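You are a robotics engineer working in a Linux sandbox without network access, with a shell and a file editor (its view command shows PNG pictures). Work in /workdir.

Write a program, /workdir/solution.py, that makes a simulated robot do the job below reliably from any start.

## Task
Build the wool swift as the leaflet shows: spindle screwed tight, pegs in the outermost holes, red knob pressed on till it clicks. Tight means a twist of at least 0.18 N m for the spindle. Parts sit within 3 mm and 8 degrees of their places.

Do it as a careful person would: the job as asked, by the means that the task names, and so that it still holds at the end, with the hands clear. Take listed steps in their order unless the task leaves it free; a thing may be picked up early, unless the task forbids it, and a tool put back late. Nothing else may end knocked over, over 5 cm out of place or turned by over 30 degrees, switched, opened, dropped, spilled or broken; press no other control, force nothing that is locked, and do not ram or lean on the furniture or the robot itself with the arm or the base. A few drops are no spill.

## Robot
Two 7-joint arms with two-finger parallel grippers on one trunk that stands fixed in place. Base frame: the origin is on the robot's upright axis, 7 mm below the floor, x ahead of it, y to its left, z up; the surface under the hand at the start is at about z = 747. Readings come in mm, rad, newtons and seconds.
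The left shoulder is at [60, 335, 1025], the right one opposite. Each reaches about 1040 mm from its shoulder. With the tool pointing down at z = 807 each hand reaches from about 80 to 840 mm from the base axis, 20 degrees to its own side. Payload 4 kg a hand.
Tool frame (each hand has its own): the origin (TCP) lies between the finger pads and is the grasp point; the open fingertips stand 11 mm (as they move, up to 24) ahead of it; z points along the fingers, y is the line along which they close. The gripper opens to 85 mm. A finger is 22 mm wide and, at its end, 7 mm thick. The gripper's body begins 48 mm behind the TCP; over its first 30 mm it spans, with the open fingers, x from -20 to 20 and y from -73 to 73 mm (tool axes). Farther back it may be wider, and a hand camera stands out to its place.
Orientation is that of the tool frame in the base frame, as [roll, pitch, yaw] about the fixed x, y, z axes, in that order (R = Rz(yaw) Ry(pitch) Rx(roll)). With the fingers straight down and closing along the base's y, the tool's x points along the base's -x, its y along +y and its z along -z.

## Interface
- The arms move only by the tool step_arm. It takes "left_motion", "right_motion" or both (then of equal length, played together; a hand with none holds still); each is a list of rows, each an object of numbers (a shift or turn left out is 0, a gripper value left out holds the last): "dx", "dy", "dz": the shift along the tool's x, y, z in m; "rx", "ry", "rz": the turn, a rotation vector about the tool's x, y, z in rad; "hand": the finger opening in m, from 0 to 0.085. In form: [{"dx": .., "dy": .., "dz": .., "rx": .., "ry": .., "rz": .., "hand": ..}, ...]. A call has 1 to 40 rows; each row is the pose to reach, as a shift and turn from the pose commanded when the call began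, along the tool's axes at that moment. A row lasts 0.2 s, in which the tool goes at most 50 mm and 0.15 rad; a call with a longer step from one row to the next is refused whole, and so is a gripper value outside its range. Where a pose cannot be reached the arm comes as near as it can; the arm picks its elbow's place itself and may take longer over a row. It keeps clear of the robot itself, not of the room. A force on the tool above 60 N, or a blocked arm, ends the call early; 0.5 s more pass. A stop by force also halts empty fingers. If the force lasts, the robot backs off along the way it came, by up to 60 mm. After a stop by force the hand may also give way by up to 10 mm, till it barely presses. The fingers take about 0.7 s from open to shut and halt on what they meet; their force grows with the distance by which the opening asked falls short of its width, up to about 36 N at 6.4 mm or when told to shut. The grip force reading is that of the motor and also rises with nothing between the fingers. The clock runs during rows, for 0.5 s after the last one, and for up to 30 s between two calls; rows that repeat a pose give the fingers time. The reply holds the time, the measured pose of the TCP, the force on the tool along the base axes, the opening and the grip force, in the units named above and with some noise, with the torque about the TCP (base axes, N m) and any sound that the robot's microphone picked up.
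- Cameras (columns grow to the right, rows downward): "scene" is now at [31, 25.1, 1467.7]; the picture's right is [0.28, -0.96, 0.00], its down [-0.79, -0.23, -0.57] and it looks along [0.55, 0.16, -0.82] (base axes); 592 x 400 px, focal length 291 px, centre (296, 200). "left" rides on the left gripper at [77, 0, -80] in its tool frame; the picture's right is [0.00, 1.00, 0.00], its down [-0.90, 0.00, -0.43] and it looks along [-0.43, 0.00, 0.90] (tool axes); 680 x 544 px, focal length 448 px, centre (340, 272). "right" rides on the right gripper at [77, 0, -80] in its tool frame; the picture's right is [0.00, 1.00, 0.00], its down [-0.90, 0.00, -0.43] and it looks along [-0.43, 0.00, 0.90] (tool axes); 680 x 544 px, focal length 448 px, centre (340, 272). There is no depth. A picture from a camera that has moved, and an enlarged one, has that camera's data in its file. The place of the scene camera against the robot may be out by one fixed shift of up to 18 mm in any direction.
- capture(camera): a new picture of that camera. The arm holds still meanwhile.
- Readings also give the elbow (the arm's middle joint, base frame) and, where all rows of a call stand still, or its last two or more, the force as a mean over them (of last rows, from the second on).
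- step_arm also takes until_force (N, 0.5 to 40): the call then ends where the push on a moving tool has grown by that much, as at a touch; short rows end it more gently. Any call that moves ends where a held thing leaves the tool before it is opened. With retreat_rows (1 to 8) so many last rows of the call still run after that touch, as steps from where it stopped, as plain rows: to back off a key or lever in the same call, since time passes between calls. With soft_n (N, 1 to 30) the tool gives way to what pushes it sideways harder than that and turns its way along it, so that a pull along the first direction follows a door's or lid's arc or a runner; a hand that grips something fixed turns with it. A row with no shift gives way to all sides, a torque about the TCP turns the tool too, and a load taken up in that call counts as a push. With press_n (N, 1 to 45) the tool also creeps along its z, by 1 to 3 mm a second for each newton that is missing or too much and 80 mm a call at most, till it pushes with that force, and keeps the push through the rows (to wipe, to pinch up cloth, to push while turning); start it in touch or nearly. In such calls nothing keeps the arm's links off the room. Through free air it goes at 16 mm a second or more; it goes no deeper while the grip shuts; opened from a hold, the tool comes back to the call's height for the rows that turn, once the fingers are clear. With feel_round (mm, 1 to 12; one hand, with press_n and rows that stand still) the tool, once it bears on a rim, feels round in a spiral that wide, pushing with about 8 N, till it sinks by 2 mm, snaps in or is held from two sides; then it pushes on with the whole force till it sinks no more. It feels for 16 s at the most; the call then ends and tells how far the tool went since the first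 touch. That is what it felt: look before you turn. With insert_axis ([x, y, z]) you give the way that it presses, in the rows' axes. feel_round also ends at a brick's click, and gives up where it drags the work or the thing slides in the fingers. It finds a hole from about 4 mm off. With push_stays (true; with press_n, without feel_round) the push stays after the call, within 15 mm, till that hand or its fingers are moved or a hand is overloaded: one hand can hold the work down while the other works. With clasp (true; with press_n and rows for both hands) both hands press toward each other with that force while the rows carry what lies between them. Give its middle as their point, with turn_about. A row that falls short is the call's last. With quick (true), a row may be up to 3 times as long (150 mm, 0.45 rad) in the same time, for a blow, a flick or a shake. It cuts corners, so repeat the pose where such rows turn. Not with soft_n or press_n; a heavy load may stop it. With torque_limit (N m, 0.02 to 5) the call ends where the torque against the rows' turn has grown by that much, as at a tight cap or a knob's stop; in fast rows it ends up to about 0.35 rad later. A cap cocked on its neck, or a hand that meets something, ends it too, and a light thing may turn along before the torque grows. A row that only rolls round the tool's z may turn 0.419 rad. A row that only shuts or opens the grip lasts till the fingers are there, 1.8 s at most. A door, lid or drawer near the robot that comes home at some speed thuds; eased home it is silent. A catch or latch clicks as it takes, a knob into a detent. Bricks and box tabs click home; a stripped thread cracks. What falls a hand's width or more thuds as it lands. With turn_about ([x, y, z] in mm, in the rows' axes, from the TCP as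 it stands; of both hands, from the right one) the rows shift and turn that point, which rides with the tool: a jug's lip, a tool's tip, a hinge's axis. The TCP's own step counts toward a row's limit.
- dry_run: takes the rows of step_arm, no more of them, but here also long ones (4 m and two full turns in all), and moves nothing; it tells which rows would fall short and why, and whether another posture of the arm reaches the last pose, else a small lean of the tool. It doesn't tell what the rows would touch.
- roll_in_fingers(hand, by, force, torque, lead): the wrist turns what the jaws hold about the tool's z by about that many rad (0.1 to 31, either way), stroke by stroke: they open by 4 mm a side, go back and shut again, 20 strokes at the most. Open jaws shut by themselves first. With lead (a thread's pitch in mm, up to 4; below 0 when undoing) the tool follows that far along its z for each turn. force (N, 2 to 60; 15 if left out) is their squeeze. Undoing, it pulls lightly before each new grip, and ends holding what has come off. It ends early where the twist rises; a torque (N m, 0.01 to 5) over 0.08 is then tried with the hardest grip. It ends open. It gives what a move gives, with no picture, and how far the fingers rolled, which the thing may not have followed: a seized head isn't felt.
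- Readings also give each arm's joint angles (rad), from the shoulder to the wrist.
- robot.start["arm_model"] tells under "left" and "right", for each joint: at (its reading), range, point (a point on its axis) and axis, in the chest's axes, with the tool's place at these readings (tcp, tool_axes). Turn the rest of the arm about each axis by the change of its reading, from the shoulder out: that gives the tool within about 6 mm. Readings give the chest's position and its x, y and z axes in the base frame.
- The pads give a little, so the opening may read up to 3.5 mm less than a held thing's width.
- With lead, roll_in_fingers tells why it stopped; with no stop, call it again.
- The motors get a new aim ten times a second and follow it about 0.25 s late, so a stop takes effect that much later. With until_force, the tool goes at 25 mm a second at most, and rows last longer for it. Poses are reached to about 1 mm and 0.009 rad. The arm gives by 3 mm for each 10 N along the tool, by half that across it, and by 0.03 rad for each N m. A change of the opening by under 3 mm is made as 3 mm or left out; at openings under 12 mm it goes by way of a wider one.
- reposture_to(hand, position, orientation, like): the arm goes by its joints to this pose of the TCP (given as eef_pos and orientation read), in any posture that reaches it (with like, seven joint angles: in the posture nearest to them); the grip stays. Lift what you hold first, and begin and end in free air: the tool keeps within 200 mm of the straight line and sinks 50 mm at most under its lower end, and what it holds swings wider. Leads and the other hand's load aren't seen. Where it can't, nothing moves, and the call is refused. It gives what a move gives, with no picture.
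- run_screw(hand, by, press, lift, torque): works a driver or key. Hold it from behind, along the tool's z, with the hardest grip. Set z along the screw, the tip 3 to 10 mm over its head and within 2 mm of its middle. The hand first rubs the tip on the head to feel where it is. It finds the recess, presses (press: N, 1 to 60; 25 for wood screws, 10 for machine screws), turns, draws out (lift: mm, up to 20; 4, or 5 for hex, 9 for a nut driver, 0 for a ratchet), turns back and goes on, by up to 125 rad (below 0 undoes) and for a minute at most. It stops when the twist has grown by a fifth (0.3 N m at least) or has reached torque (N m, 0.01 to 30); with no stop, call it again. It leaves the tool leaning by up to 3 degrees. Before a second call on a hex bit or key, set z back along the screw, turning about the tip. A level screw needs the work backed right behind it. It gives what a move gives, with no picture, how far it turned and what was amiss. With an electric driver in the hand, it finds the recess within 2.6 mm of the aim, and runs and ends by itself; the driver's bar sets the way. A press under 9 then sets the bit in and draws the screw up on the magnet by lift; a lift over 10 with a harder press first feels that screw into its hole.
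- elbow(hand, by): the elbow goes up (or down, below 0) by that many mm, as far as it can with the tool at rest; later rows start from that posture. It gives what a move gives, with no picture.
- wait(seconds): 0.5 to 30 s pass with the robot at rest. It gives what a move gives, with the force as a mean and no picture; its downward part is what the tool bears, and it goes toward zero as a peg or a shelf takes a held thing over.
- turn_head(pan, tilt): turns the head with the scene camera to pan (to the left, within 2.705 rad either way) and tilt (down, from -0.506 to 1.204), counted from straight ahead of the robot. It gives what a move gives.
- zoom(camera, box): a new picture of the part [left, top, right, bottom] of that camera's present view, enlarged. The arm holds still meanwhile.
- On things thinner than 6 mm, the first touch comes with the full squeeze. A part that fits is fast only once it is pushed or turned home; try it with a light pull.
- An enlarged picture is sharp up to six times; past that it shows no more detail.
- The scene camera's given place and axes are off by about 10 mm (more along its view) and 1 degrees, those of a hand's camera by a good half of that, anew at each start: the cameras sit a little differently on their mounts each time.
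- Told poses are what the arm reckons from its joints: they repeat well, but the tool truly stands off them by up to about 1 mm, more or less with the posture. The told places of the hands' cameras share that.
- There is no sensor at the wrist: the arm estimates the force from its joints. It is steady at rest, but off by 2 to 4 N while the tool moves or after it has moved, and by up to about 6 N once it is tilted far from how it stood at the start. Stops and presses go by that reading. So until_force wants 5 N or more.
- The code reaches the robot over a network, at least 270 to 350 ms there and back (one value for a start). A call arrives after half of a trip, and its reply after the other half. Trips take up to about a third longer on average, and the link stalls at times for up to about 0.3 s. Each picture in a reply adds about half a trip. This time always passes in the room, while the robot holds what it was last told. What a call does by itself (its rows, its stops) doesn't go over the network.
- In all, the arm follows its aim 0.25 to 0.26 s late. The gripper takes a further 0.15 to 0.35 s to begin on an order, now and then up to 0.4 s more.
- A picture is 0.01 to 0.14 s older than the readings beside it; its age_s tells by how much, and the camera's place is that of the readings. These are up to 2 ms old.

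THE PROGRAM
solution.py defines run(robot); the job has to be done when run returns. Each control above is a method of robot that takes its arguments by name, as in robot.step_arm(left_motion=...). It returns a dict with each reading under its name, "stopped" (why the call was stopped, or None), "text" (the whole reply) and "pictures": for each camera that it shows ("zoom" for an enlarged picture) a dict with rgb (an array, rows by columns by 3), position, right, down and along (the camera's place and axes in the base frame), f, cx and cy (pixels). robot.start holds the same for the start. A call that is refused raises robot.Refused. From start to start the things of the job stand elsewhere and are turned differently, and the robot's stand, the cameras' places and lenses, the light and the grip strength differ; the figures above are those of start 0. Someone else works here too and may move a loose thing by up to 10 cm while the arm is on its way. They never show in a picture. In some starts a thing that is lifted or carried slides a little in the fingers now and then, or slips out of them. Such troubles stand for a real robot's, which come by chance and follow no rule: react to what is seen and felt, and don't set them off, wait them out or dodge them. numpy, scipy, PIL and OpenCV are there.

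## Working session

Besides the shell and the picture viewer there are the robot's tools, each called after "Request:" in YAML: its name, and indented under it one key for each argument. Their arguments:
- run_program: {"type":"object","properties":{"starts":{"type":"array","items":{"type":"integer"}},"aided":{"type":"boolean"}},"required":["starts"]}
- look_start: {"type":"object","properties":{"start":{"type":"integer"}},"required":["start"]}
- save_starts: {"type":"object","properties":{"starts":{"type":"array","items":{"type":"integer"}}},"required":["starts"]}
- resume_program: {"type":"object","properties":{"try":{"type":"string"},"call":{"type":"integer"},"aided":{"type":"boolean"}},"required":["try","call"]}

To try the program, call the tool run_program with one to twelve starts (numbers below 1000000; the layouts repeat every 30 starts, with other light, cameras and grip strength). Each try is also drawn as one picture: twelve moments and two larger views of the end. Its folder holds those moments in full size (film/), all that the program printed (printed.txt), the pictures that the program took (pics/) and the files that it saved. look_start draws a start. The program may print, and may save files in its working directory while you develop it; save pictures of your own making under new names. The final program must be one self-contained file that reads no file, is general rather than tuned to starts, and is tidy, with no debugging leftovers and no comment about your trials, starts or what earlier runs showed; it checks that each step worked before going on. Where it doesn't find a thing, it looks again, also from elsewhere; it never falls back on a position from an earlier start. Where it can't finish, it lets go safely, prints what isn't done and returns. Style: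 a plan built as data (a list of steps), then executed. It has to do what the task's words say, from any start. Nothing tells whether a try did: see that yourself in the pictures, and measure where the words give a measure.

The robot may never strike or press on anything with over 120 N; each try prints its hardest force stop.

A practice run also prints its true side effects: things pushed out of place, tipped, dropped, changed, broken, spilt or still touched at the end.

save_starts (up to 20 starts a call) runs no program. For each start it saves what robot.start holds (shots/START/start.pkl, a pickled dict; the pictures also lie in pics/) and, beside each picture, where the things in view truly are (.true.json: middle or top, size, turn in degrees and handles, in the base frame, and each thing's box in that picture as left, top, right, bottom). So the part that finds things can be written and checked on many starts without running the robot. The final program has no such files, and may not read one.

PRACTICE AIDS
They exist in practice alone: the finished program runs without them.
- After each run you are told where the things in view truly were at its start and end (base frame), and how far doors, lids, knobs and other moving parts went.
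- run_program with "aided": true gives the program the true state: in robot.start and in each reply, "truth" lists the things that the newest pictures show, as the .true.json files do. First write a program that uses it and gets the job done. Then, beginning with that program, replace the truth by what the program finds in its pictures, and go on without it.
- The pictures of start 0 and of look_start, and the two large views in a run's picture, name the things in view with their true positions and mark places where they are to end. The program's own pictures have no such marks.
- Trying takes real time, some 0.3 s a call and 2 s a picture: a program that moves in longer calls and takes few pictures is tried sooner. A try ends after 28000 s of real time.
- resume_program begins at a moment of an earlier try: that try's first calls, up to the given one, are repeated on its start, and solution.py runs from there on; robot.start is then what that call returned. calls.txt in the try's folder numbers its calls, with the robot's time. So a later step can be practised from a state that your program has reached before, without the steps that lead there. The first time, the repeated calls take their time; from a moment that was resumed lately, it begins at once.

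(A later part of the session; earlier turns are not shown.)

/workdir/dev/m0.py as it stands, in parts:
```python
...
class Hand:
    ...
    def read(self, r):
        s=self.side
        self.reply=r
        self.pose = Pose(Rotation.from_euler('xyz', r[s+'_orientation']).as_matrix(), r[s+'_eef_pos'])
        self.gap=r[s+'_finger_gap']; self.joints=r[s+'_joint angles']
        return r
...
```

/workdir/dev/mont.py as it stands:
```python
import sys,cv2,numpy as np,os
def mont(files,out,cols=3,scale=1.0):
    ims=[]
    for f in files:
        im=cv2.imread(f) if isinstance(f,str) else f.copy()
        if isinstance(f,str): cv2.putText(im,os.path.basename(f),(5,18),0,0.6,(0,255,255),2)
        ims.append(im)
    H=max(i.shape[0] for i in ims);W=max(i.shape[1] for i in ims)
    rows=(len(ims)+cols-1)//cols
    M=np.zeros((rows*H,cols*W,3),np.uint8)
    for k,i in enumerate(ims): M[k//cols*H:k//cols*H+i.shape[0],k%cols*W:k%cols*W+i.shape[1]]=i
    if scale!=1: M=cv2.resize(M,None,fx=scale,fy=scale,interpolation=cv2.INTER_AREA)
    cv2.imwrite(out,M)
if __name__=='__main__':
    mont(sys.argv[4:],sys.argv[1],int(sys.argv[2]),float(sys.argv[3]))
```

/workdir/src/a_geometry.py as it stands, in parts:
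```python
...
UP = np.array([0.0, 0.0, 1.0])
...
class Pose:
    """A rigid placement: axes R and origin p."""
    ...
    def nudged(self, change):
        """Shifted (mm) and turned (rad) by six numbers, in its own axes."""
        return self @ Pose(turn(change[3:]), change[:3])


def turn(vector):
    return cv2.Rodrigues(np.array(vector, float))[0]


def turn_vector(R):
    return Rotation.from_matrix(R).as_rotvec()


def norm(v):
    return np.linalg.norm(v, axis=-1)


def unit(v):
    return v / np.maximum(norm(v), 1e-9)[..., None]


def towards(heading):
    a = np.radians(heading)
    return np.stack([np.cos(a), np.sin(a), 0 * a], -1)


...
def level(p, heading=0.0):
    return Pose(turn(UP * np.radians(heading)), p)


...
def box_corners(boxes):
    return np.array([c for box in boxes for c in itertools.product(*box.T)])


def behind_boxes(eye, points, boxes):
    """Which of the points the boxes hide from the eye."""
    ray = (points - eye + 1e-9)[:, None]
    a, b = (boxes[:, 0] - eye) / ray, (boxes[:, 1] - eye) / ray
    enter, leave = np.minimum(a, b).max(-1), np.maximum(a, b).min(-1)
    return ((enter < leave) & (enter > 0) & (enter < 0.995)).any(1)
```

```bash
cd /workdir && cat > dev/truth.py <<'E'
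import json,glob
def truth(s):
    out=[]
    for f in sorted(glob.glob(f'/workdir/shots/{s}/pics/*.true.json')):
        d=json.load(open(f))
        d=d if isinstance(d,list) else d.get('things',d)
        for t in d:
            if not any(o['name']==t['name'] and o['centre']==t['centre'] for o in out): out.append(t)
    T={}
    for t in out: T.setdefault(t['name'],[]).append(t)
    return T
E
python -c "
import sys; sys.path.insert(0,'dev')
from truth import truth
for s in range(20):
    a,b=truth(s),truth(s+30)
    f=lambda T,n:(T[n][0]['centre'],T[n][0]['yaw'],T[n][0]['tilt']) if n in T else None
    print(s,f(a,'spindle'),f(b,'spindle'),f(a,'swift base')[:2],f(b,'swift base')[:2])
"
```

```text
0 ([591.0, 14.0, 765.0], 101.0, 90) ([591.0, 14.0, 754.0], 101.0, 90) ([426.0, 121.0, 756.0], 22.0) ([426.0, 121.0, 745.0], 22.0)
1 ([740.0, -361.0, 755.0], 85.0, 90) ([740.0, -361.0, 752.0], 85.0, 90) ([574.0, -30.0, 746.0], 165.0) ([574.0, -30.0, 742.0], 165.0)
2 ([617.0, -467.0, 751.0], 120.0, 90) ([617.0, -467.0, 760.0], 120.0, 90) ([556.0, 1.0, 741.0], 79.0) ([556.0, 1.0, 751.0], 79.0)
3 ([584.0, -285.0, 768.0], 166.0, 90) ([684.0, -279.0, 765.0], 166.0, 90) ([469.0, -32.0, 759.0], 41.0) ([569.0, -26.0, 755.0], 41.0)
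4 ([629.0, -495.0, 749.0], 5.0, 90) ([629.0, -495.0, 768.0], 5.0, 90) ([638.0, -102.0, 740.0], 41.0) ([638.0, -102.0, 758.0], 41.0)
5 ([426.0, -365.0, 759.0], 119.0, 79) ([426.0, -365.0, 766.0], 119.0, 79) ([393.0, 34.0, 748.0], 58.0) ([393.0, 34.0, 755.0], 58.0)
6 ([456.0, -11.0, 764.0], 46.0, 90) ([456.0, -11.0, 766.0], 46.0, 90) ([540.0, 87.0, 755.0], -9.0) ([540.0, 87.0, 756.0], -9.0)
7 ([297.0, -357.0, 768.0], 44.0, 90) ([297.0, -357.0, 759.0], 44.0, 90) ([516.0, 101.0, 758.0], -46.0) ([516.0, 101.0, 749.0], -46.0)
8 ([273.0, -163.0, 762.0], 130.0, 90) ([273.0, -163.0, 752.0], 130.0, 90) ([485.0, -110.0, 752.0], 7.0) ([485.0, -110.0, 742.0], 7.0)
9 ([690.0, -107.0, 754.0], 154.0, 90) ([690.0, -107.0, 761.0], 154.0, 90) ([562.0, -221.0, 744.0], 3.0) ([562.0, -221.0, 752.0], 3.0)
10 ([641.0, -46.0, 752.0], -78.0, 90) ([641.0, -46.0, 757.0], -78.0, 90) ([565.0, 125.0, 742.0], -142.0) ([565.0, 125.0, 747.0], -142.0)
11 ([454.0, -393.0, 761.0], -163.0, 90) ([454.0, -393.0, 767.0], -163.0, 90) ([569.0, 11.0, 751.0], 158.0) ([569.0, 11.0, 757.0], 158.0)
12 ([355.0, -13.0, 768.0], 21.0, 90) ([355.0, -13.0, 766.0], 21.0, 90) ([482.0, 136.0, 758.0], -97.0) ([482.0, 136.0, 756.0], -97.0)
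13 ([537.0, -126.0, 758.0], 121.0, 90) ([537.0, -126.0, 761.0], 121.0, 90) ([482.0, 123.0, 748.0], 78.0) ([482.0, 123.0, 751.0], 78.0)
14 ([454.0, -134.0, 766.0], -173.0, 90) ([454.0, -134.0, 758.0], -173.0, 90) ([502.0, 9.0, 756.0], -161.0) ([502.0, 10.0, 748.0], -161.0)
15 ([622.0, -474.0, 755.0], 57.0, 90) ([622.0, -474.0, 755.0], 57.0, 90) ([514.0, -76.0, 746.0], 56.0) ([514.0, -76.0, 745.0], 56.0)
16 ([653.0, -366.0, 751.0], 90.0, 90) ([654.0, -366.0, 762.0], 90.0, 90) ([580.0, 192.0, 741.0], -177.0) ([580.0, 193.0, 753.0], -177.0)
17 ([665.0, -277.0, 767.0], -76.0, 90) ([665.0, -277.0, 759.0], -76.0, 90) ([594.0, -127.0, 757.0], -25.0) ([594.0, -127.0, 749.0], -25.0)
18 ([584.0, -514.0, 759.0], -15.0, 90) ([584.0, -514.0, 757.0], -15.0, 90) ([395.0, -128.0, 749.0], 173.0) ([395.0, -128.0, 748.0], 173.0)
19 ([740.0, -100.0, 764.0], 59.0, 90) ([740.0, -100.0, 757.0], 59.0, 90) ([546.0, -41.0, 755.0], -89.0) ([546.0, -41.0, 748.0], -89.0)
```

```bash
cd /workdir && python -c "
import pickle,sys,cv2
sys.path.insert(0,'dev')
from mont import mont
L=pickle.load(open('runs/004_start0/log.pkl','rb'))
print([(i,e.get('tag')) for i,e in enumerate(L)])
ims=[]
for i,e in enumerate(L):
    im=e['pic']['rgb'][...,::-1].copy(); cv2.putText(im,f'{i} {e[\"cam\"]}',(5,30),0,1,(0,255,255),2); ims.append(im)
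mont(ims,'tmp/m.png',6,0.4)
"
```

```text
[(0, 'base'), (1, 'base_z'), (2, 'base'), (3, 'base_z'), (4, 'base'), (5, 'foot'), (6, 'foot_z'), (7, 'foot'), (8, 'arm'), (9, 'arm'), (10, 'arm_z'), (11, 'armend'), (12, 'armend_z'), (13, 'armend'), (14, 'armend_z'), (15, 'spindle'), (16, 'spindle_z'), (17, 'spindle'), (18, 'spindle_z'), (19, 'block'), (20, 'block'), (21, 'block_z'), (22, 'washer'), (23, 'washer_z'), (24, 'knob_z'), (25, 'block'), (26, 'block'), (27, 'block_z'), (28, 'knob_z')]
```

View /workdir/tmp/m.png

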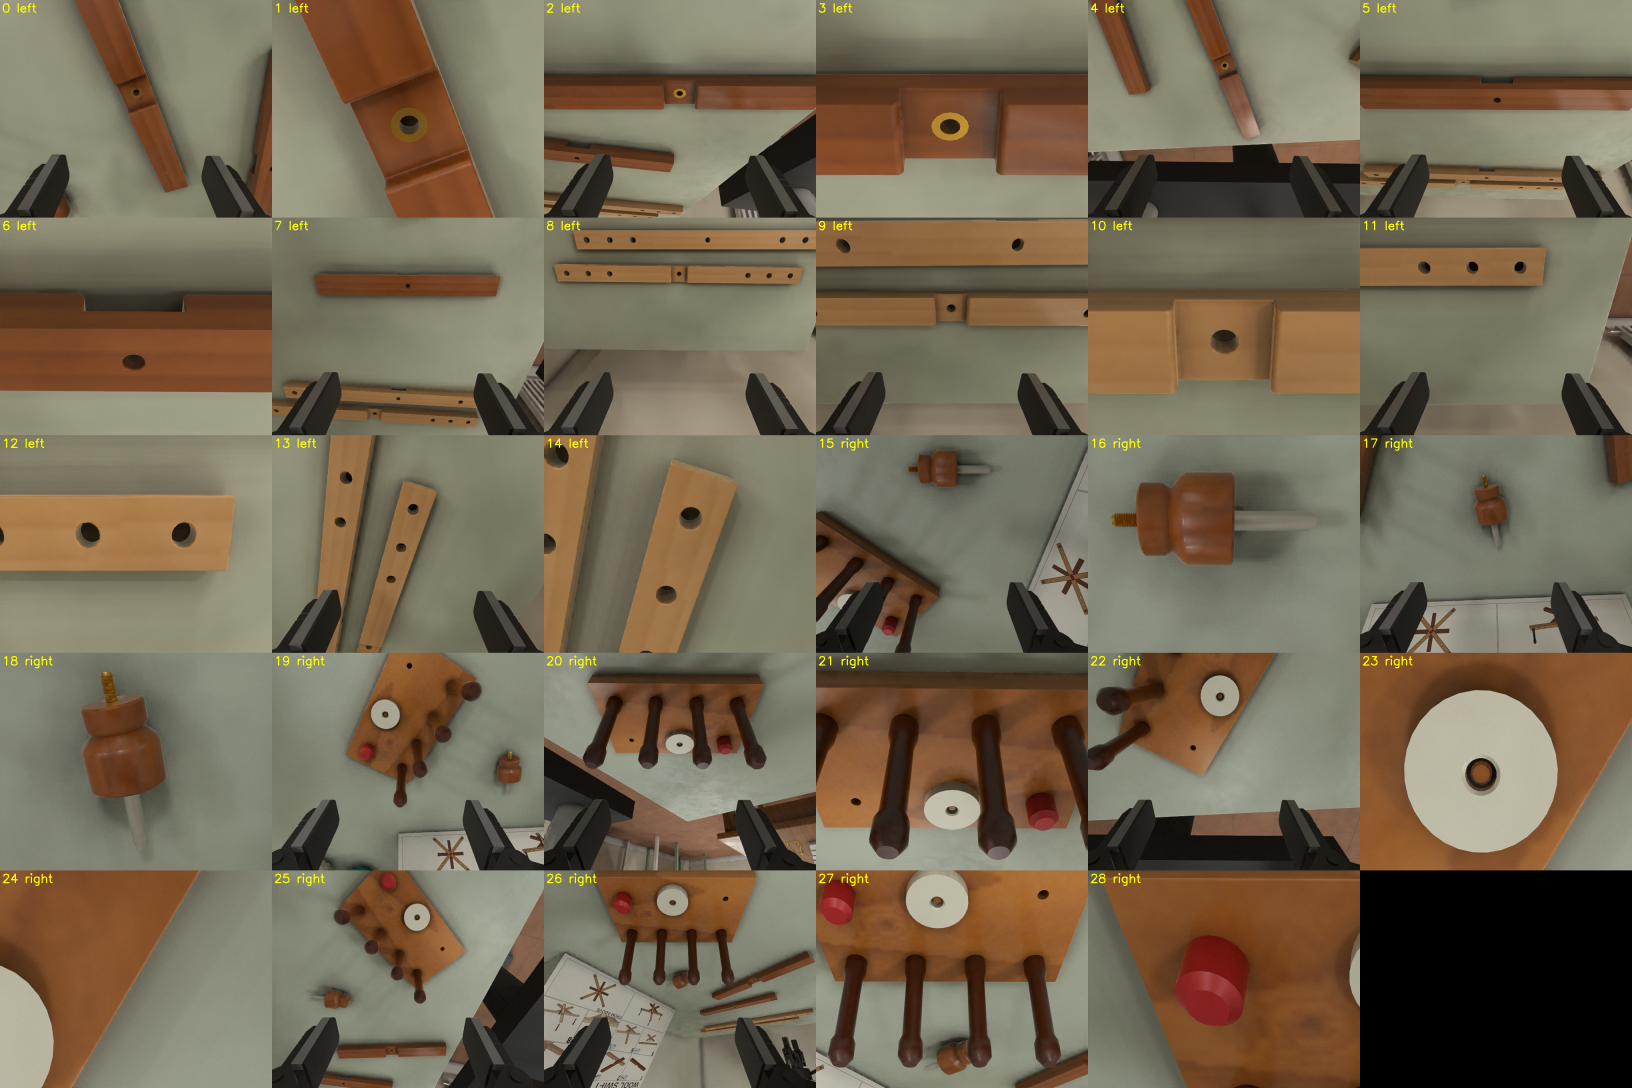

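```bash
cd /workdir && python -c "
import pickle,sys,cv2
sys.path.insert(0,'dev')
from mont import mont
L=pickle.load(open('runs/004_start0/log.pkl','rb'))
ims=[L[i]['pic']['rgb'][...,::-1].copy() for i in (16,28)]
ims+= [cv2.imread('runs/011_start23/pics/215_zoom.png'),cv2.imread('runs/009_start23/pics/098_left.png')]
mont(ims,'tmp/m.png',2,1)
"; python - <<'E'
import pickle,sys,cv2,glob,os
sys.path.insert(0,'/workdir/dev')
from mont import mont
ims=[]
for r in ('006','008','010','011','013','014'):
    f=f'/workdir/runs/{r}_start23/log.pkl'
    if not os.path.exists(f): continue
    L=pickle.load(open(f,'rb'))
    for i,e in enumerate(L):
        if e.get('zoom') or e['cam']=='scene': continue
        im=e['pic']['rgb'][...,::-1].copy(); cv2.putText(im,f'{r}:{i} {e["cam"]}',(5,40),0,1.4,(0,255,255),3); ims.append(im)
print(len(ims))
mont(ims,'/workdir/tmp/m2.png',8,0.3)
E
```

```text
74
```

View /workdir/tmp/m.png

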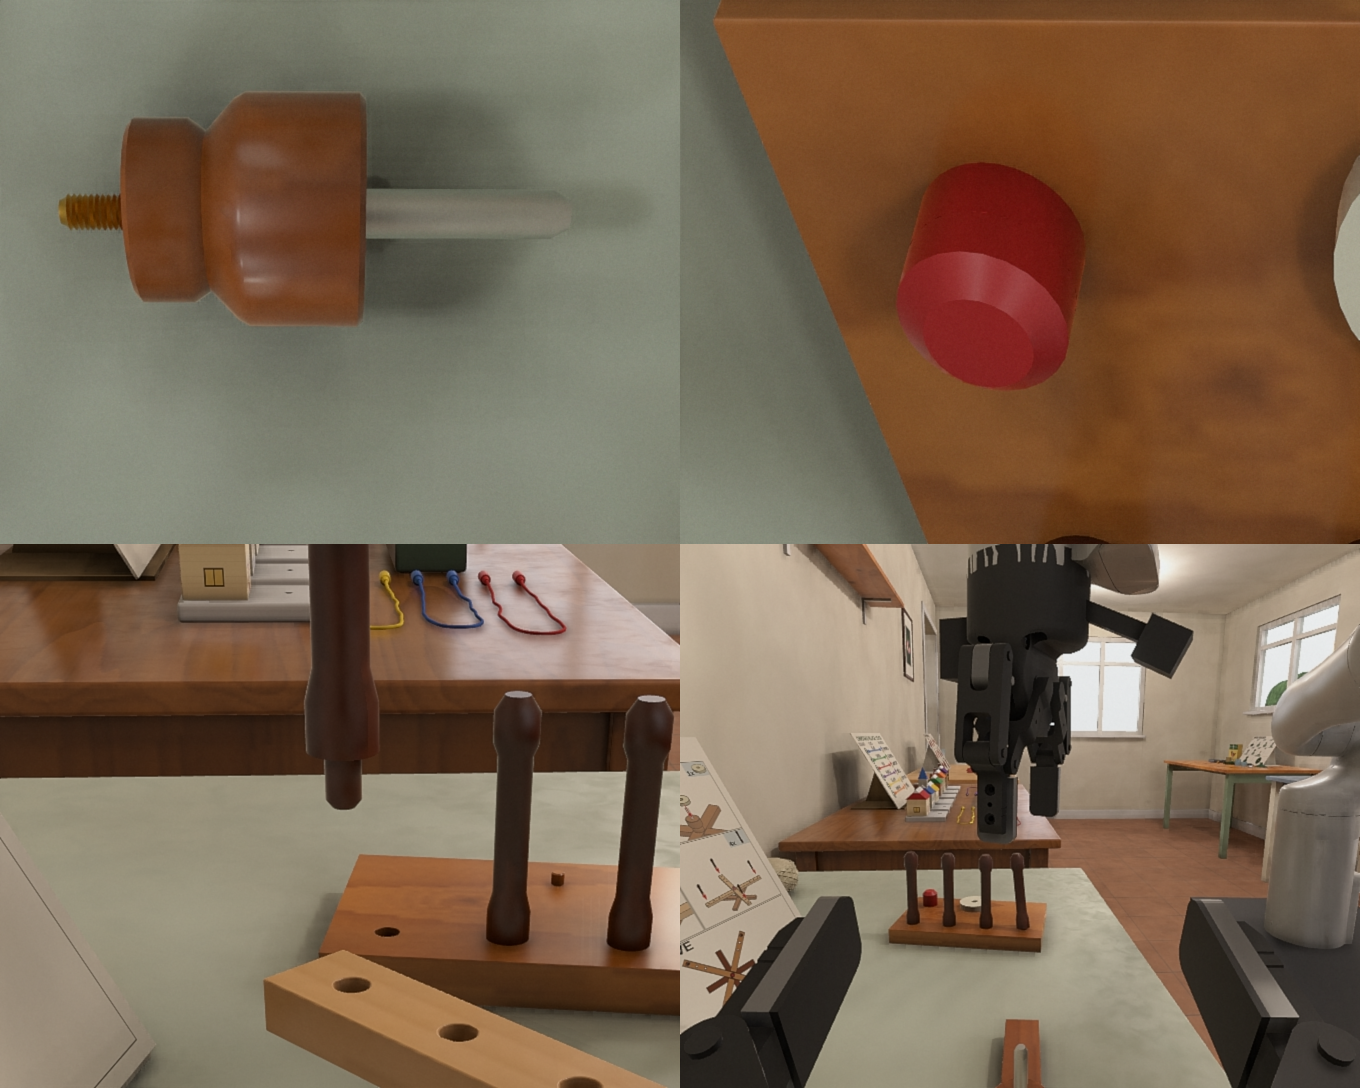

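View /workdir/tmp/m2.png

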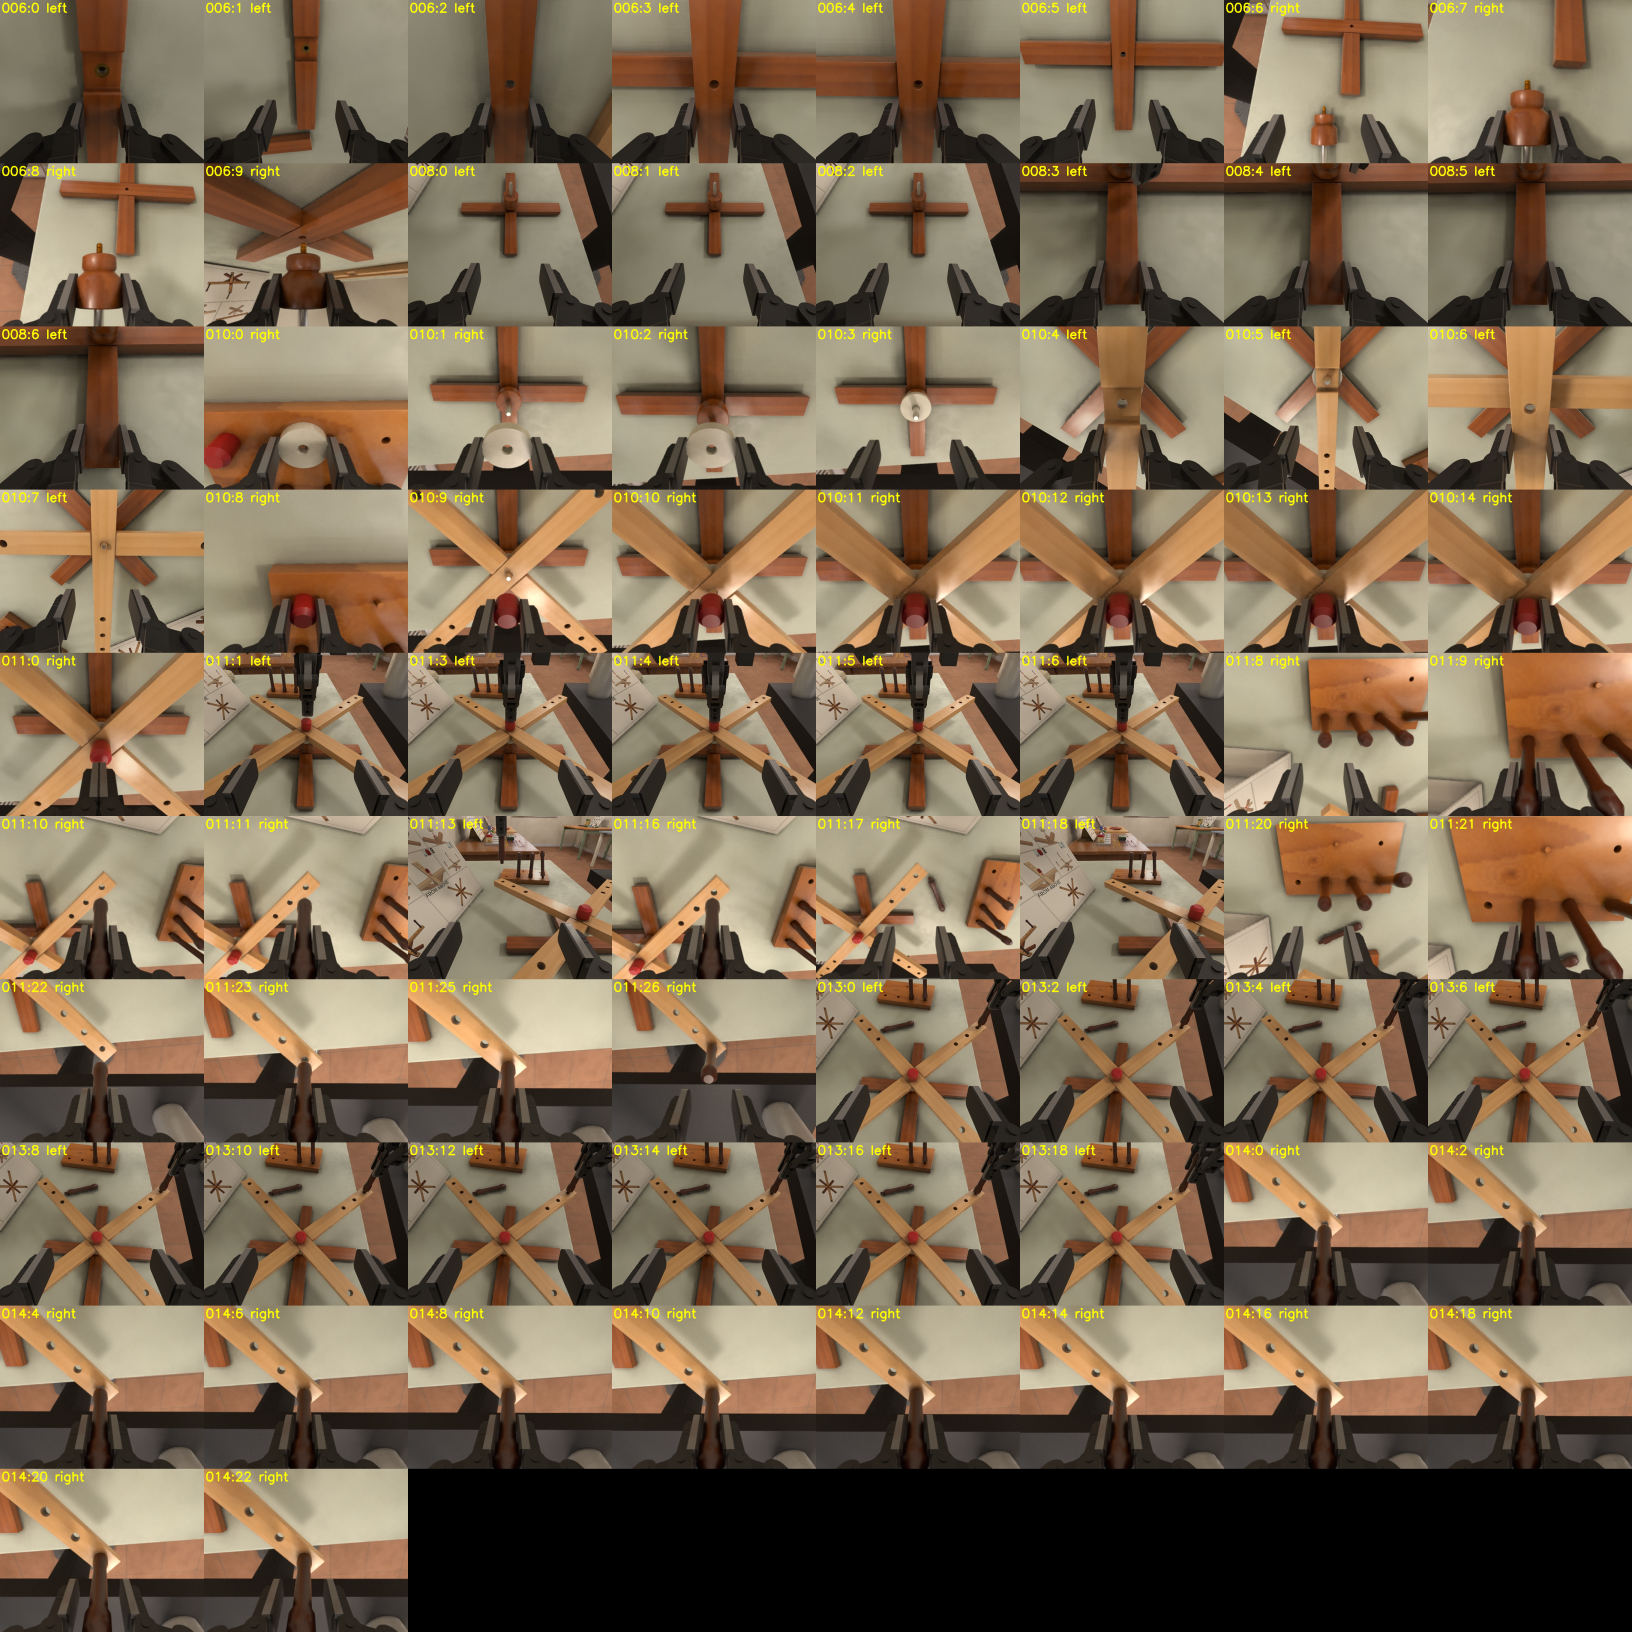

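```bash
cd /workdir && cat > src/b_parts.py <<'E'


# ---------------------------------------------------------------- the kit

FOOT_TOP, SPINDLE_SEAT, WASHER_SEAT, ARM_SEAT, ARM_TOP, PIN_TOP = 18.0, 5.0, 58.0, 67.0, 83.0, 94.0
PEG_HOLES, TENON = (130.0, 170.0, 210.0), 14.0

# Redness, yellowness and brightness beside the table's, then how far each of them strays.
DARK_WOOD = np.array([[0.70, 0.45, -0.80], [0.25, 0.45, 1.2]])
LIGHT_WOOD = np.array([[0.36, 0.40, -0.20], [0.14, 0.35, 1.0]])
BLOCK_WOOD = np.array([[0.55, 0.60, -0.55], [0.20, 0.50, 1.2]])
PEG_WOOD = np.array([[0.58, 0.20, -1.50], [0.30, 0.30, 0.5]])
WHITE = np.array([[0.03, 0.00, 0.05], [0.15, 0.20, 0.5]])
RED = np.array([[1.35, -0.25, -0.95], [0.45, 0.35, 1.0]])
HOLE_STRAY = np.array([0.25, 0.40, 0.3])


class Shape:
    """A part's form as convex pieces, with its origin under its middle and z up as it is fitted.

    holes are (x, z, radius) of rims seen from above; plain pieces are too faint to look for.
    """

    def __init__(self, pieces, tint, holes=(), plain=(), is_round=False):
        self.pieces, self.tint, self.holes, self.is_round = pieces, tint, holes, is_round
        self.corners = np.vstack([*pieces, *plain])
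        self.boxes = np.array([(p.min(0), p.max(0)) for p in [*pieces, *plain]])
        self.size = np.ptp(self.corners, axis=0)
        self.middle = UP * self.size[2] / 2


def ring(x, z, radius, count=32):
    return radius * towards(np.arange(count) * 360 / count) + (x, 0, z)


def turned(*profile):
    """The pieces of a lathe-turned form, given by (height, radius) pairs."""
    return [np.vstack([ring(0, *a), ring(0, *b)]) for a, b in itertools.pairwise(profile) if b[0] > a[0]]


def slab(x0, x1, width, z0, z1):
    return box_corners(np.array([[(x0, -width / 2, z0), (x1, width / 2, z1)]], float))


def bar(length, height, tint, notch_up, bore, peg_holes=()):
    cuts = np.linspace(15.5, length / 2, 4)
    pieces = [slab(side * a, side * b, 30, 0, height) for a, b in itertools.pairwise(cuts) for side in (1, -1)]
    low, high = (0, height / 2) if notch_up else (height / 2, height)
    holes = [(0, high, bore / 2)] + [(side * x, height, 5.0) for x in peg_holes for side in (1, -1)]
    return Shape(pieces + [slab(-15.5, 15.5, 30, low, high)], tint, holes)


BASE = bar(270, 18, DARK_WOOD, True, 6.4)
FOOT = bar(270, 18, DARK_WOOD, False, 6.8)
LOWER_ARM = bar(460, 16, LIGHT_WOOD, True, 9.4, PEG_HOLES)
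UPPER_ARM = bar(460, 16, LIGHT_WOOD, False, 9.4, PEG_HOLES)
SPINDLE = Shape(turned((0, 2.8), (13, 2.8), (13, 15), (23, 15), (26, 13), (33, 19), (53, 19)), DARK_WOOD,
                plain=turned((53, 4), (89, 4)), is_round=True)
WASHER = Shape(turned((0, 21), (9, 21)), WHITE, is_round=True)
KNOB = Shape(turned((0, 11), (17, 11), (22, 7)), RED, is_round=True)
PEG = Shape(turned((0, 3), (2, 4.5), (14, 4.5), (14, 9), (26, 9), (36, 7), (90, 7), (97, 9), (106, 9), (112, 5.5)),
            PEG_WOOD, is_round=True)
BLOCK = Shape([slab(-60, 60, 200, 0, 20)], BLOCK_WOOD)


@dataclass(eq=False)
class Part:
    name: str
    shape: Shape
    pose: Pose = None
    fitted: bool = False

    middle = property(lambda self: self.pose @ self.shape.middle)

    def at(self, pose):
        return Part(self.name, self.shape, pose)


def fingertip(gap):
    """How far the fingertips stand ahead of the tool's origin at this opening."""
    return np.sqrt(57 ** 2 - (gap / 2 - 5.9) ** 2) - 32.7


def finger_boxes(gap):
    y, tip = gap / 2, fingertip(gap)
    one = np.array([[(-11, y, tip - 38), (11, y + 8, tip)],
                    [(-11, y, tip - 38), (11, y + 17, tip - 16)],
                    [(-20, y, tip - 58), (20, y + 31, tip - 36)],
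                    [(-20, 0, -90), (20, max(y + 31, 62), tip - 56)]])
    return np.vstack([one, np.sort(one * (1, -1, 1), axis=1)])
E
cat > src/c_vision.py <<'E'


# ---------------------------------------------------------------- seeing

class View:
    """A picture, as redness, yellowness and brightness beside the table's, and its camera."""

    def __init__(self, picture, table_tint=0.0, mount_error=Pose()):
        self.told = Pose(np.column_stack([picture[k] for k in ("right", "down", "along")]), picture["position"])
        self.eye = self.told @ mount_error
        self.f, self.centre = picture["f"], np.array([picture["cx"], picture["cy"]]) - 0.5
        smooth = cv2.GaussianBlur(np.asarray(picture["rgb"], np.float32), (0, 0), 0.7)
        r, g, b = np.moveaxis(np.log(smooth + 10), 2, 0)
        self.tints = (np.dstack([r - g, g - b, (r + g + b) / 3]) - table_tint).astype(np.float32)
        self.size = np.array(r.shape[::-1])
        self.covers = []

    def project(self, points):
        local = self.eye.inv @ points
        return self.f * local[..., :2] / np.maximum(local[..., 2:], 1e-3) + self.centre

    def shows(self, points, covers=()):
        """Which points are in the picture and not behind a cover, given as (pose, boxes)."""
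        pixels = self.project(points)
        seen = ((pixels > 3) & (pixels < self.size - 4)).all(-1)
        for pose, boxes in [*self.covers, *covers]:
            seen[seen] = ~behind_boxes(pose.inv @ self.eye.p, pose.inv @ points[seen], boxes)
        return seen

    def sample(self, pixels):
        """The tints at a table of pixels."""
        return cv2.remap(self.tints, np.clip(pixels, -1, 9999).astype(np.float32), None, cv2.INTER_LINEAR,
                         borderMode=cv2.BORDER_REPLICATE)


def likeness(tints, model):
    return 1 / (1 + (norm((tints - model[0]) / model[1]) / 1.7) ** 6)


def along_loop(loop, pixels, spacing):
    """Evenly spaced points of a closed loop, with its outward normals in the picture."""
    sides = np.roll(pixels, -1, 0) - pixels
    run = np.r_[0, np.cumsum(norm(sides))]
    at = np.arange(spacing / 2, run[-1], spacing)
    k = np.searchsorted(run, at) - 1
    share = (at - run[k]) / (run[k + 1] - run[k])
    normals = unit(sides[k, ::-1] * (1, -1))
    normals *= np.sign(np.sum(normals * (pixels[k] - pixels.mean(0))))
    return loop[k] + share[:, None] * (np.roll(loop, -1, 0)[k] - loop[k]), normals


def outline(parts, view, covers):
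    """Points on the visible silhouette and hole rims, normals away from the material, and which are rims."""
    mask = np.zeros(view.size[::-1], np.uint8)
    found = [(np.zeros((0, 3)), np.zeros((0, 2)))]
    for part in parts:
        for piece in part.shape.pieces:
            corners = part.pose @ piece
            if ((corners - view.eye.p) @ view.eye.z).min() > 15:
                pixels = view.project(corners)
                hull = cv2.convexHull(pixels.astype(np.float32), returnPoints=False)[:, 0]
                cv2.fillConvexPoly(mask, np.round(pixels[hull] * 16).astype(np.int32), 1, shift=4)
                found.append(along_loop(corners[hull], pixels[hull], np.clip(norm(np.ptp(pixels, axis=0)) / 25, 2, 9)))
    edges = sum(len(points) for points, _ in found)
    for part in parts:
        for hole in part.shape.holes:
            rim = part.pose @ ring(*hole)
            found.append(along_loop(rim, view.project(rim), 2.0))
    points, normals = map(np.vstack, zip(*found))
    is_rim = np.arange(len(points)) >= edges
    x, y = np.clip(np.round(view.project(points) + 2 * normals), 0, view.size - 1).astype(int).T
    keep = is_rim | (mask[y, x] == 0)
    keep[is_rim] = view.shows(points[is_rim], [(part.pose, part.shape.boxes) for part in parts])
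    keep[keep] = view.shows(points[keep], covers)
    return points[keep], normals[keep], is_rim[keep]


def find_edges(view, points, normals, is_rim, tint, reach):
    """How far along each normal the material really ends (pixels), and how clearly (0 to 1)."""
    steps = np.arange(-reach - 3, reach + 4)
    tints = view.sample(view.project(points)[:, None] + steps[:, None] * normals[:, None])
    stray = np.where(is_rim[:, None], HOLE_STRAY, tint[1])[:, None]
    change = norm((tints[:, 3:-1] - tints[:, 1:-3]) / stray)
    like = likeness(tints, tint)
    inner, outer = like[:, :-6], like[:, 6:]
    darker = np.clip(0.4 + 2 * (tints[:, :-6, 2] - tints[:, 6:, 2]), 0, 1)
    clarity = inner * np.maximum(1 - 0.8 * outer, darker * is_rim[:, None])
    before, here, after = change[:, :-2], change[:, 1:-1], change[:, 2:]
    clarity = clarity * np.tanh(here / 0.6) * ((here >= before) & (here >= after))
    best = np.arange(len(points)), np.argmax(clarity * (1 - 0.3 * (steps[3:-3] / reach) ** 2), 1)
    between = 0.5 * (before - after)[best] / np.minimum((before - 2 * here + after)[best], -1e-6)
    return steps[3:-3][best[1]] + np.clip(between, -0.5, 0.5), clarity[best]


def levers(view, points, normals, frame):
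    """How the points move along their normals in the picture as they are nudged in the frame's axes."""
    local = view.eye.inv @ points
    depth = local[:, 2:]
    pull = view.f / depth * np.c_[normals, -np.sum(normals * local[:, :2] / depth, 1)] @ view.eye.R.T @ frame.R
    return np.c_[pull, np.cross(frame.inv @ points, pull)]


@dataclass
class Match:
    """Where the first of some parts was seen, which share of the outline agrees, and how long that is."""
    pose: Pose = None
    support: float = 0.0
    count: int = 0
    mount_error: Pose = None


def fit(parts, views, slack, frame=None, covers=(), reach=16, mount_slack=np.zeros(6)):
    """Moves the parts as one till their outline lies on the pictures' edges.

    slack tells how far they may be off along and about the frame's axes (mm, degrees);
    mount_slack tells the same of the camera on its mount.
    """
    frame = frame or level(parts[0].middle)
    spread = np.r_[slack[:3], np.radians(slack[3:]), mount_slack[:3], np.radians(mount_slack[3:]), 0.5]
    state = np.zeros(13)
    eyes = [view.eye for view in views]
    for reach in [max(3, round(reach * 0.7 ** k)) for k in (0, 0, 1, 2, 3, 4, 6, 8)] + [2]:
        nudge = state * spread
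        shifted = frame.nudged(nudge[:6])
        moved = [part.at(shifted @ frame.inv @ part.pose) for part in parts]
        rows = []
        for view, eye in zip(views, eyes):
            view.eye = eye.nudged(nudge[6:12])
            points, normals, is_rim = outline(moved, view, covers)
            if len(points):
                offsets, clarity = find_edges(view, points, normals, is_rim, parts[0].shape.tint, reach)
                rows.append(np.c_[levers(view, points, normals, shifted), -levers(view, points, normals, view.eye),
                                  ~is_rim, offsets - nudge[12] * ~is_rim, clarity])
        if not rows:
            return Match(parts[0].pose)
        rows = np.vstack(rows)
        slopes, offsets, clarity = rows[:, :13] * spread, rows[:, 13], rows[:, 14]
        step = np.zeros(13)
        for scale in (reach, reach / 2, reach / 4, reach / 5):
            weights = 0.3 * clarity / (1 + ((offsets - slopes @ step) / scale) ** 2) ** 2 * (3 / max(reach, 3)) ** 2
            step = np.linalg.solve(slopes.T * weights @ slopes + np.eye(13), slopes.T * weights @ offsets - state)
        state += step
    support = np.mean((abs(offsets) < 1.5) & (clarity > 0.25))
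    return Match(moved[0].pose, support, len(offsets), Pose().nudged(nudge[6:12]))
E
cat > dev/lib.py <<'E'
import sys,pickle,glob,os
sys.path.insert(0,'/workdir/dev')
exec(compile(''.join(open(f).read() for f in sorted(glob.glob('/workdir/src/*.py'))),'all','exec'))
from mont import mont
np.set_printoptions(precision=2,suppress=True,linewidth=200)
DATA=[1,2,5,8,12,13,16,19,26,29]
def load(s): return pickle.load(open(f'/workdir/runs/015_start{s}/log.pkl','rb'))
def tparts(tr):
    P={}
    for t in tr:
        c=np.array(t['centre']); n=t['name']; z0=t['foot_top_z'][0]
        sh={'swift base':BASE,'cross foot':FOOT,'thick washer':WASHER,'swift arm':UPPER_ARM if t['tilt']>90 else LOWER_ARM,'skein peg':PEG,'spindle':SPINDLE,'red knob':KNOB,'drilled block':BLOCK}.get(n)
        if sh is None: continue
        pose=level([c[0],c[1],z0],t['yaw'])
        if n=='spindle':
            R=level(c,t['yaw']).R@turn([np.radians(t['tilt']),0,0]); pose=Pose(R,c-R@sh.middle)
        key={id(BASE):'base',id(FOOT):'foot',id(WASHER):'washer',id(UPPER_ARM):'upper',id(LOWER_ARM):'lower',id(PEG):'peg',id(SPINDLE):'spindle',id(KNOB):'knob',id(BLOCK):'block'}[id(sh)]
        if key=='peg': key+=str(sum(k.startswith('peg') for k in P))
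        P[key]=Part(key,sh,pose)
    return P
def table_tint_of(pic):
    t=View(pic).tints[::4,::4].reshape(-1,3)
    t=t[(t[:,0]<0.07)&(t[:,2]>4.2)]
    return np.median(t,0)
def mkview(e,err=Pose(),tt=None):
    v=View(e['pic'],table_tint_of(e['pic']) if tt is None else tt,err); v.rgb=e['pic']['rgb']
    if e['cam']!='scene':
        v.tool=Pose(*e['pose']) if 'pose' in e else Pose(e['R'],e['p'])
        b=finger_boxes(e.get('gap',85)); v.covers=[(v.tool,b+np.array([[-1.5],[1.5]]))]
    return v
def draw(v,parts,covers=(),im=None,k=2):
    if im is None: im=cv2.resize(v.rgb[...,::-1],None,fx=k,fy=k,interpolation=cv2.INTER_CUBIC)
    p,n,r=outline(parts,v,covers)
    if len(p):
        o,c=find_edges(v,p,n,r,parts[0].shape.tint,2)
        for q,ok in zip(v.project(p),(abs(o)<1.5)&(c>.25)):
            cv2.circle(im,tuple(np.round(((q+.5)*k-.5)*8).astype(int)),8,(0,255,0) if ok else (255,0,255),-1,cv2.LINE_AA,3)
    return im
def crop(im,v,P,w=400,h=None,k=2):
    h=h or w
    c=(v.project(np.array(P))+.5)*k
    return cv2.getRectSubPix(im,(w,h),tuple(map(float,np.round(c)+.5)))
E
cat > dev/t1.py <<'E'
from lib import *
import time
CAL={}
for s in DATA:
    L=load(s); P=tparts(L[0]['truth0'])
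    for cam in ('left','right'):
        E=[e for e in L[6:] if e['cam']==cam]
        n=[i for i,e in enumerate(E) if e['gap']<60][0]-1
        V=[mkview(e) for e in E[:n]]
        t=time.time()
        m=fit([P['base']],V,[10,10,10,0,0,3],reach=30,mount_slack=np.array([5,5,5,.6,.6,.6]))
        d=P['base'].pose.inv@m.pose
        CAL[s,cam]=(m.mount_error.R,m.mount_error.p)
        print(s,cam,n,round(m.support,2),m.count,m.pose.p-P['base'].pose.p,round(d.heading,2),'mount',m.mount_error.p,np.degrees(turn_vector(m.mount_error.R)),'abs',(V[0].tool.inv@V[0].eye).p,np.degrees(turn_vector(Pose(turn([0,np.radians(-25.5),0])@turn([0,0,np.pi/2])).inv.R@(V[0].tool.inv@V[0].eye).R)),round(time.time()-t,2))
pickle.dump(CAL,open('/workdir/tmp/cal.pkl','wb'))
E
python dev/t1.py
```

```text
1 left 3 0.85 746 [ 0.63 -0.07 -1.32] -0.13 mount [-1.    5.86 -5.64] [ 0.5   0.31 -0.23] abs [ 74.18  -1.68 -86.17] [ 0.6   0.24 -0.18] 0.06
1 right 4 0.77 861 [ 0.46 -0.43  1.46] -0.37 mount [-2.45  7.   -2.94] [-0.77  0.   -0.04] abs [ 72.41  -2.53 -86.32] [-0.71 -0.   -0.02] 0.08
2 left 4 0.74 902 [ 0.62 -0.13  1.69] 0.34 mount [ 4.48 -1.29  4.02] [-0.18  0.07  0.29] abs [ 76.43   3.84 -74.51] [-0.18  0.07  0.27] 0.08
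2 right 4 0.87 856 [0.76 0.07 2.16] 0.1 mount [ 3.14 -0.66 -7.6 ] [-0.12 -0.16 -0.17] abs [ 80.96   3.08 -87.83] [-0.12 -0.14 -0.25] 0.08
5 left 4 0.75 939 [ 0.94 -0.21  1.31] 0.45 mount [ 0.66 -0.26  3.09] [-0.29 -0.37  0.45] abs [ 75.54   0.05 -75.84] [-0.34 -0.3   0.45] 0.08
5 right 4 0.72 980 [0.33 0.17 0.34] 0.67 mount [4.29 6.06 1.15] [ 0.14 -0.39 -0.36] abs [ 71.12   4.   -82.38] [ 0.14 -0.38 -0.44] 0.08
8 left 3 0.86 619 [  4.87   0.09 -13.21] -0.38 mount [-0.31 -2.   -2.48] [-0.25  0.19  0.11] abs [ 79.74  -1.16 -80.07] [-0.17  0.24  0.01] 0.05
8 right 4 0.68 938 [ 0.48  0.28 -0.72] 0.58 mount [-2.6   2.39  7.42] [ 0.16 -0.02  0.06] abs [ 71.91  -2.63 -75.07] [0.17 0.13 0.02] 0.08
12 left 4 0.82 909 [ 0.08 -0.06  0.78] -0.0 mount [ 2.02  1.82 -5.12] [-0.23 -0.06  0.37] abs [ 77.13   1.41 -84.36] [-0.23 -0.06  0.39] 0.08
12 right 3 0.83 668 [ 1.01 -0.79 -3.75] 0.51 mount [ 0.79 -2.02 -4.06] [ 0.71  0.07 -0.05] abs [ 80.69   0.6  -83.59] [ 0.71  0.09 -0.09] 0.06
13 left 4 0.72 921 [-0.07 -0.36 -0.07] -0.09 mount [-0.07 -0.01 -0.47] [ 0.05 -0.32  0.54] abs [ 77.27  -0.66 -79.37] [ 0.22 -0.42  0.47] 0.08
13 right 3 0.82 669 [-0.4  -0.18 -0.95] 0.07 mount [ 6.23 -2.24  2.41] [ 0.1   0.25 -0.31] abs [ 78.31   5.94 -77.82] [ 0.14  0.36 -0.33] 0.06
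16 left 4 0.66 931 [1.02 0.64 5.99] 0.09 mount [5.51 2.48 6.49] [-0.32 -0.11 -0.28] abs [ 71.73   4.8  -74.34] [-0.22 -0.16 -0.28] 0.08
16 right 1 0.91 214 [ 0.96  0.66 -9.65] -0.22 mount [-0.05  0.31 -2.41] [-0.15  0.03 -0.01] abs [ 77.86  -0.15 -83.58] [-0.15  0.12 -0.04] 0.02
19 left 3 0.85 598 [0.29 0.24 5.73] 0.58 mount [ 1.6   5.62 -1.67] [-0.17  0.46  0.07] abs [ 72.66   0.84 -83.08] [-0.15  0.45  0.1 ] 0.05
19 right 4 0.69 807 [ 0.93 -2.17  0.08] 0.91 mount [ 5.41  9.01 -7.29] [-0.89 -0.15 -0.02] abs [ 73.33   5.27 -91.  ] [-0.97 -0.17 -0.07] 0.07
26 left 4 0.75 918 [0.49 0.62 0.31] 0.63 mount [ 4.06 -3.77 -3.65] [ 0.82 -0.07  0.21] abs [ 81.83   3.34 -80.68] [ 0.68 -0.01  0.12] 0.08
26 right 4 0.78 887 [1.02 1.07 1.6 ] 0.5 mount [4.18 1.4  9.94] [-0.11  0.15 -0.28] abs [ 71.81   4.08 -72.33] [-0.22  0.09 -0.39] 0.08
29 left 4 0.8 901 [0.57 0.22 2.31] -0.39 mount [ 6.12 -3.81 -0.36] [ 0.39 -0.27 -0.59] abs [ 80.56   5.59 -77.77] [ 0.39 -0.25 -0.68] 0.08
29 right 4 0.78 928 [0.74 0.32 0.96] -0.39 mount [-6.2  -1.11 -5.04] [ 0.23 -0.03  0.12] abs [ 80.34  -6.63 -85.16] [0.3  0.06 0.05] 0.08
```

```bash
cd /workdir && cat > dev/t2.py <<'E'
from lib import *
ims=[]
for s,cam in ((8,'left'),(5,'right')):
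    L=load(s); P=tparts(L[0]['truth0'])
    E=[e for e in L[6:] if e['cam']==cam]
    n=[i for i,e in enumerate(E) if e['gap']<60][0]-1
    V=[mkview(e) for e in E[:n]]
    m=fit([P['base']],V,[10,10,10,0,0,3],reach=30,mount_slack=np.array([5,5,5,.6,.6,.6]))
    for v in V[:3]: ims.append(draw(v,[P['base'].at(m.pose)],k=1))
mont(ims,'/workdir/tmp/m.png',3,1)
E
python dev/t2.py
```

```text
(no output)
```

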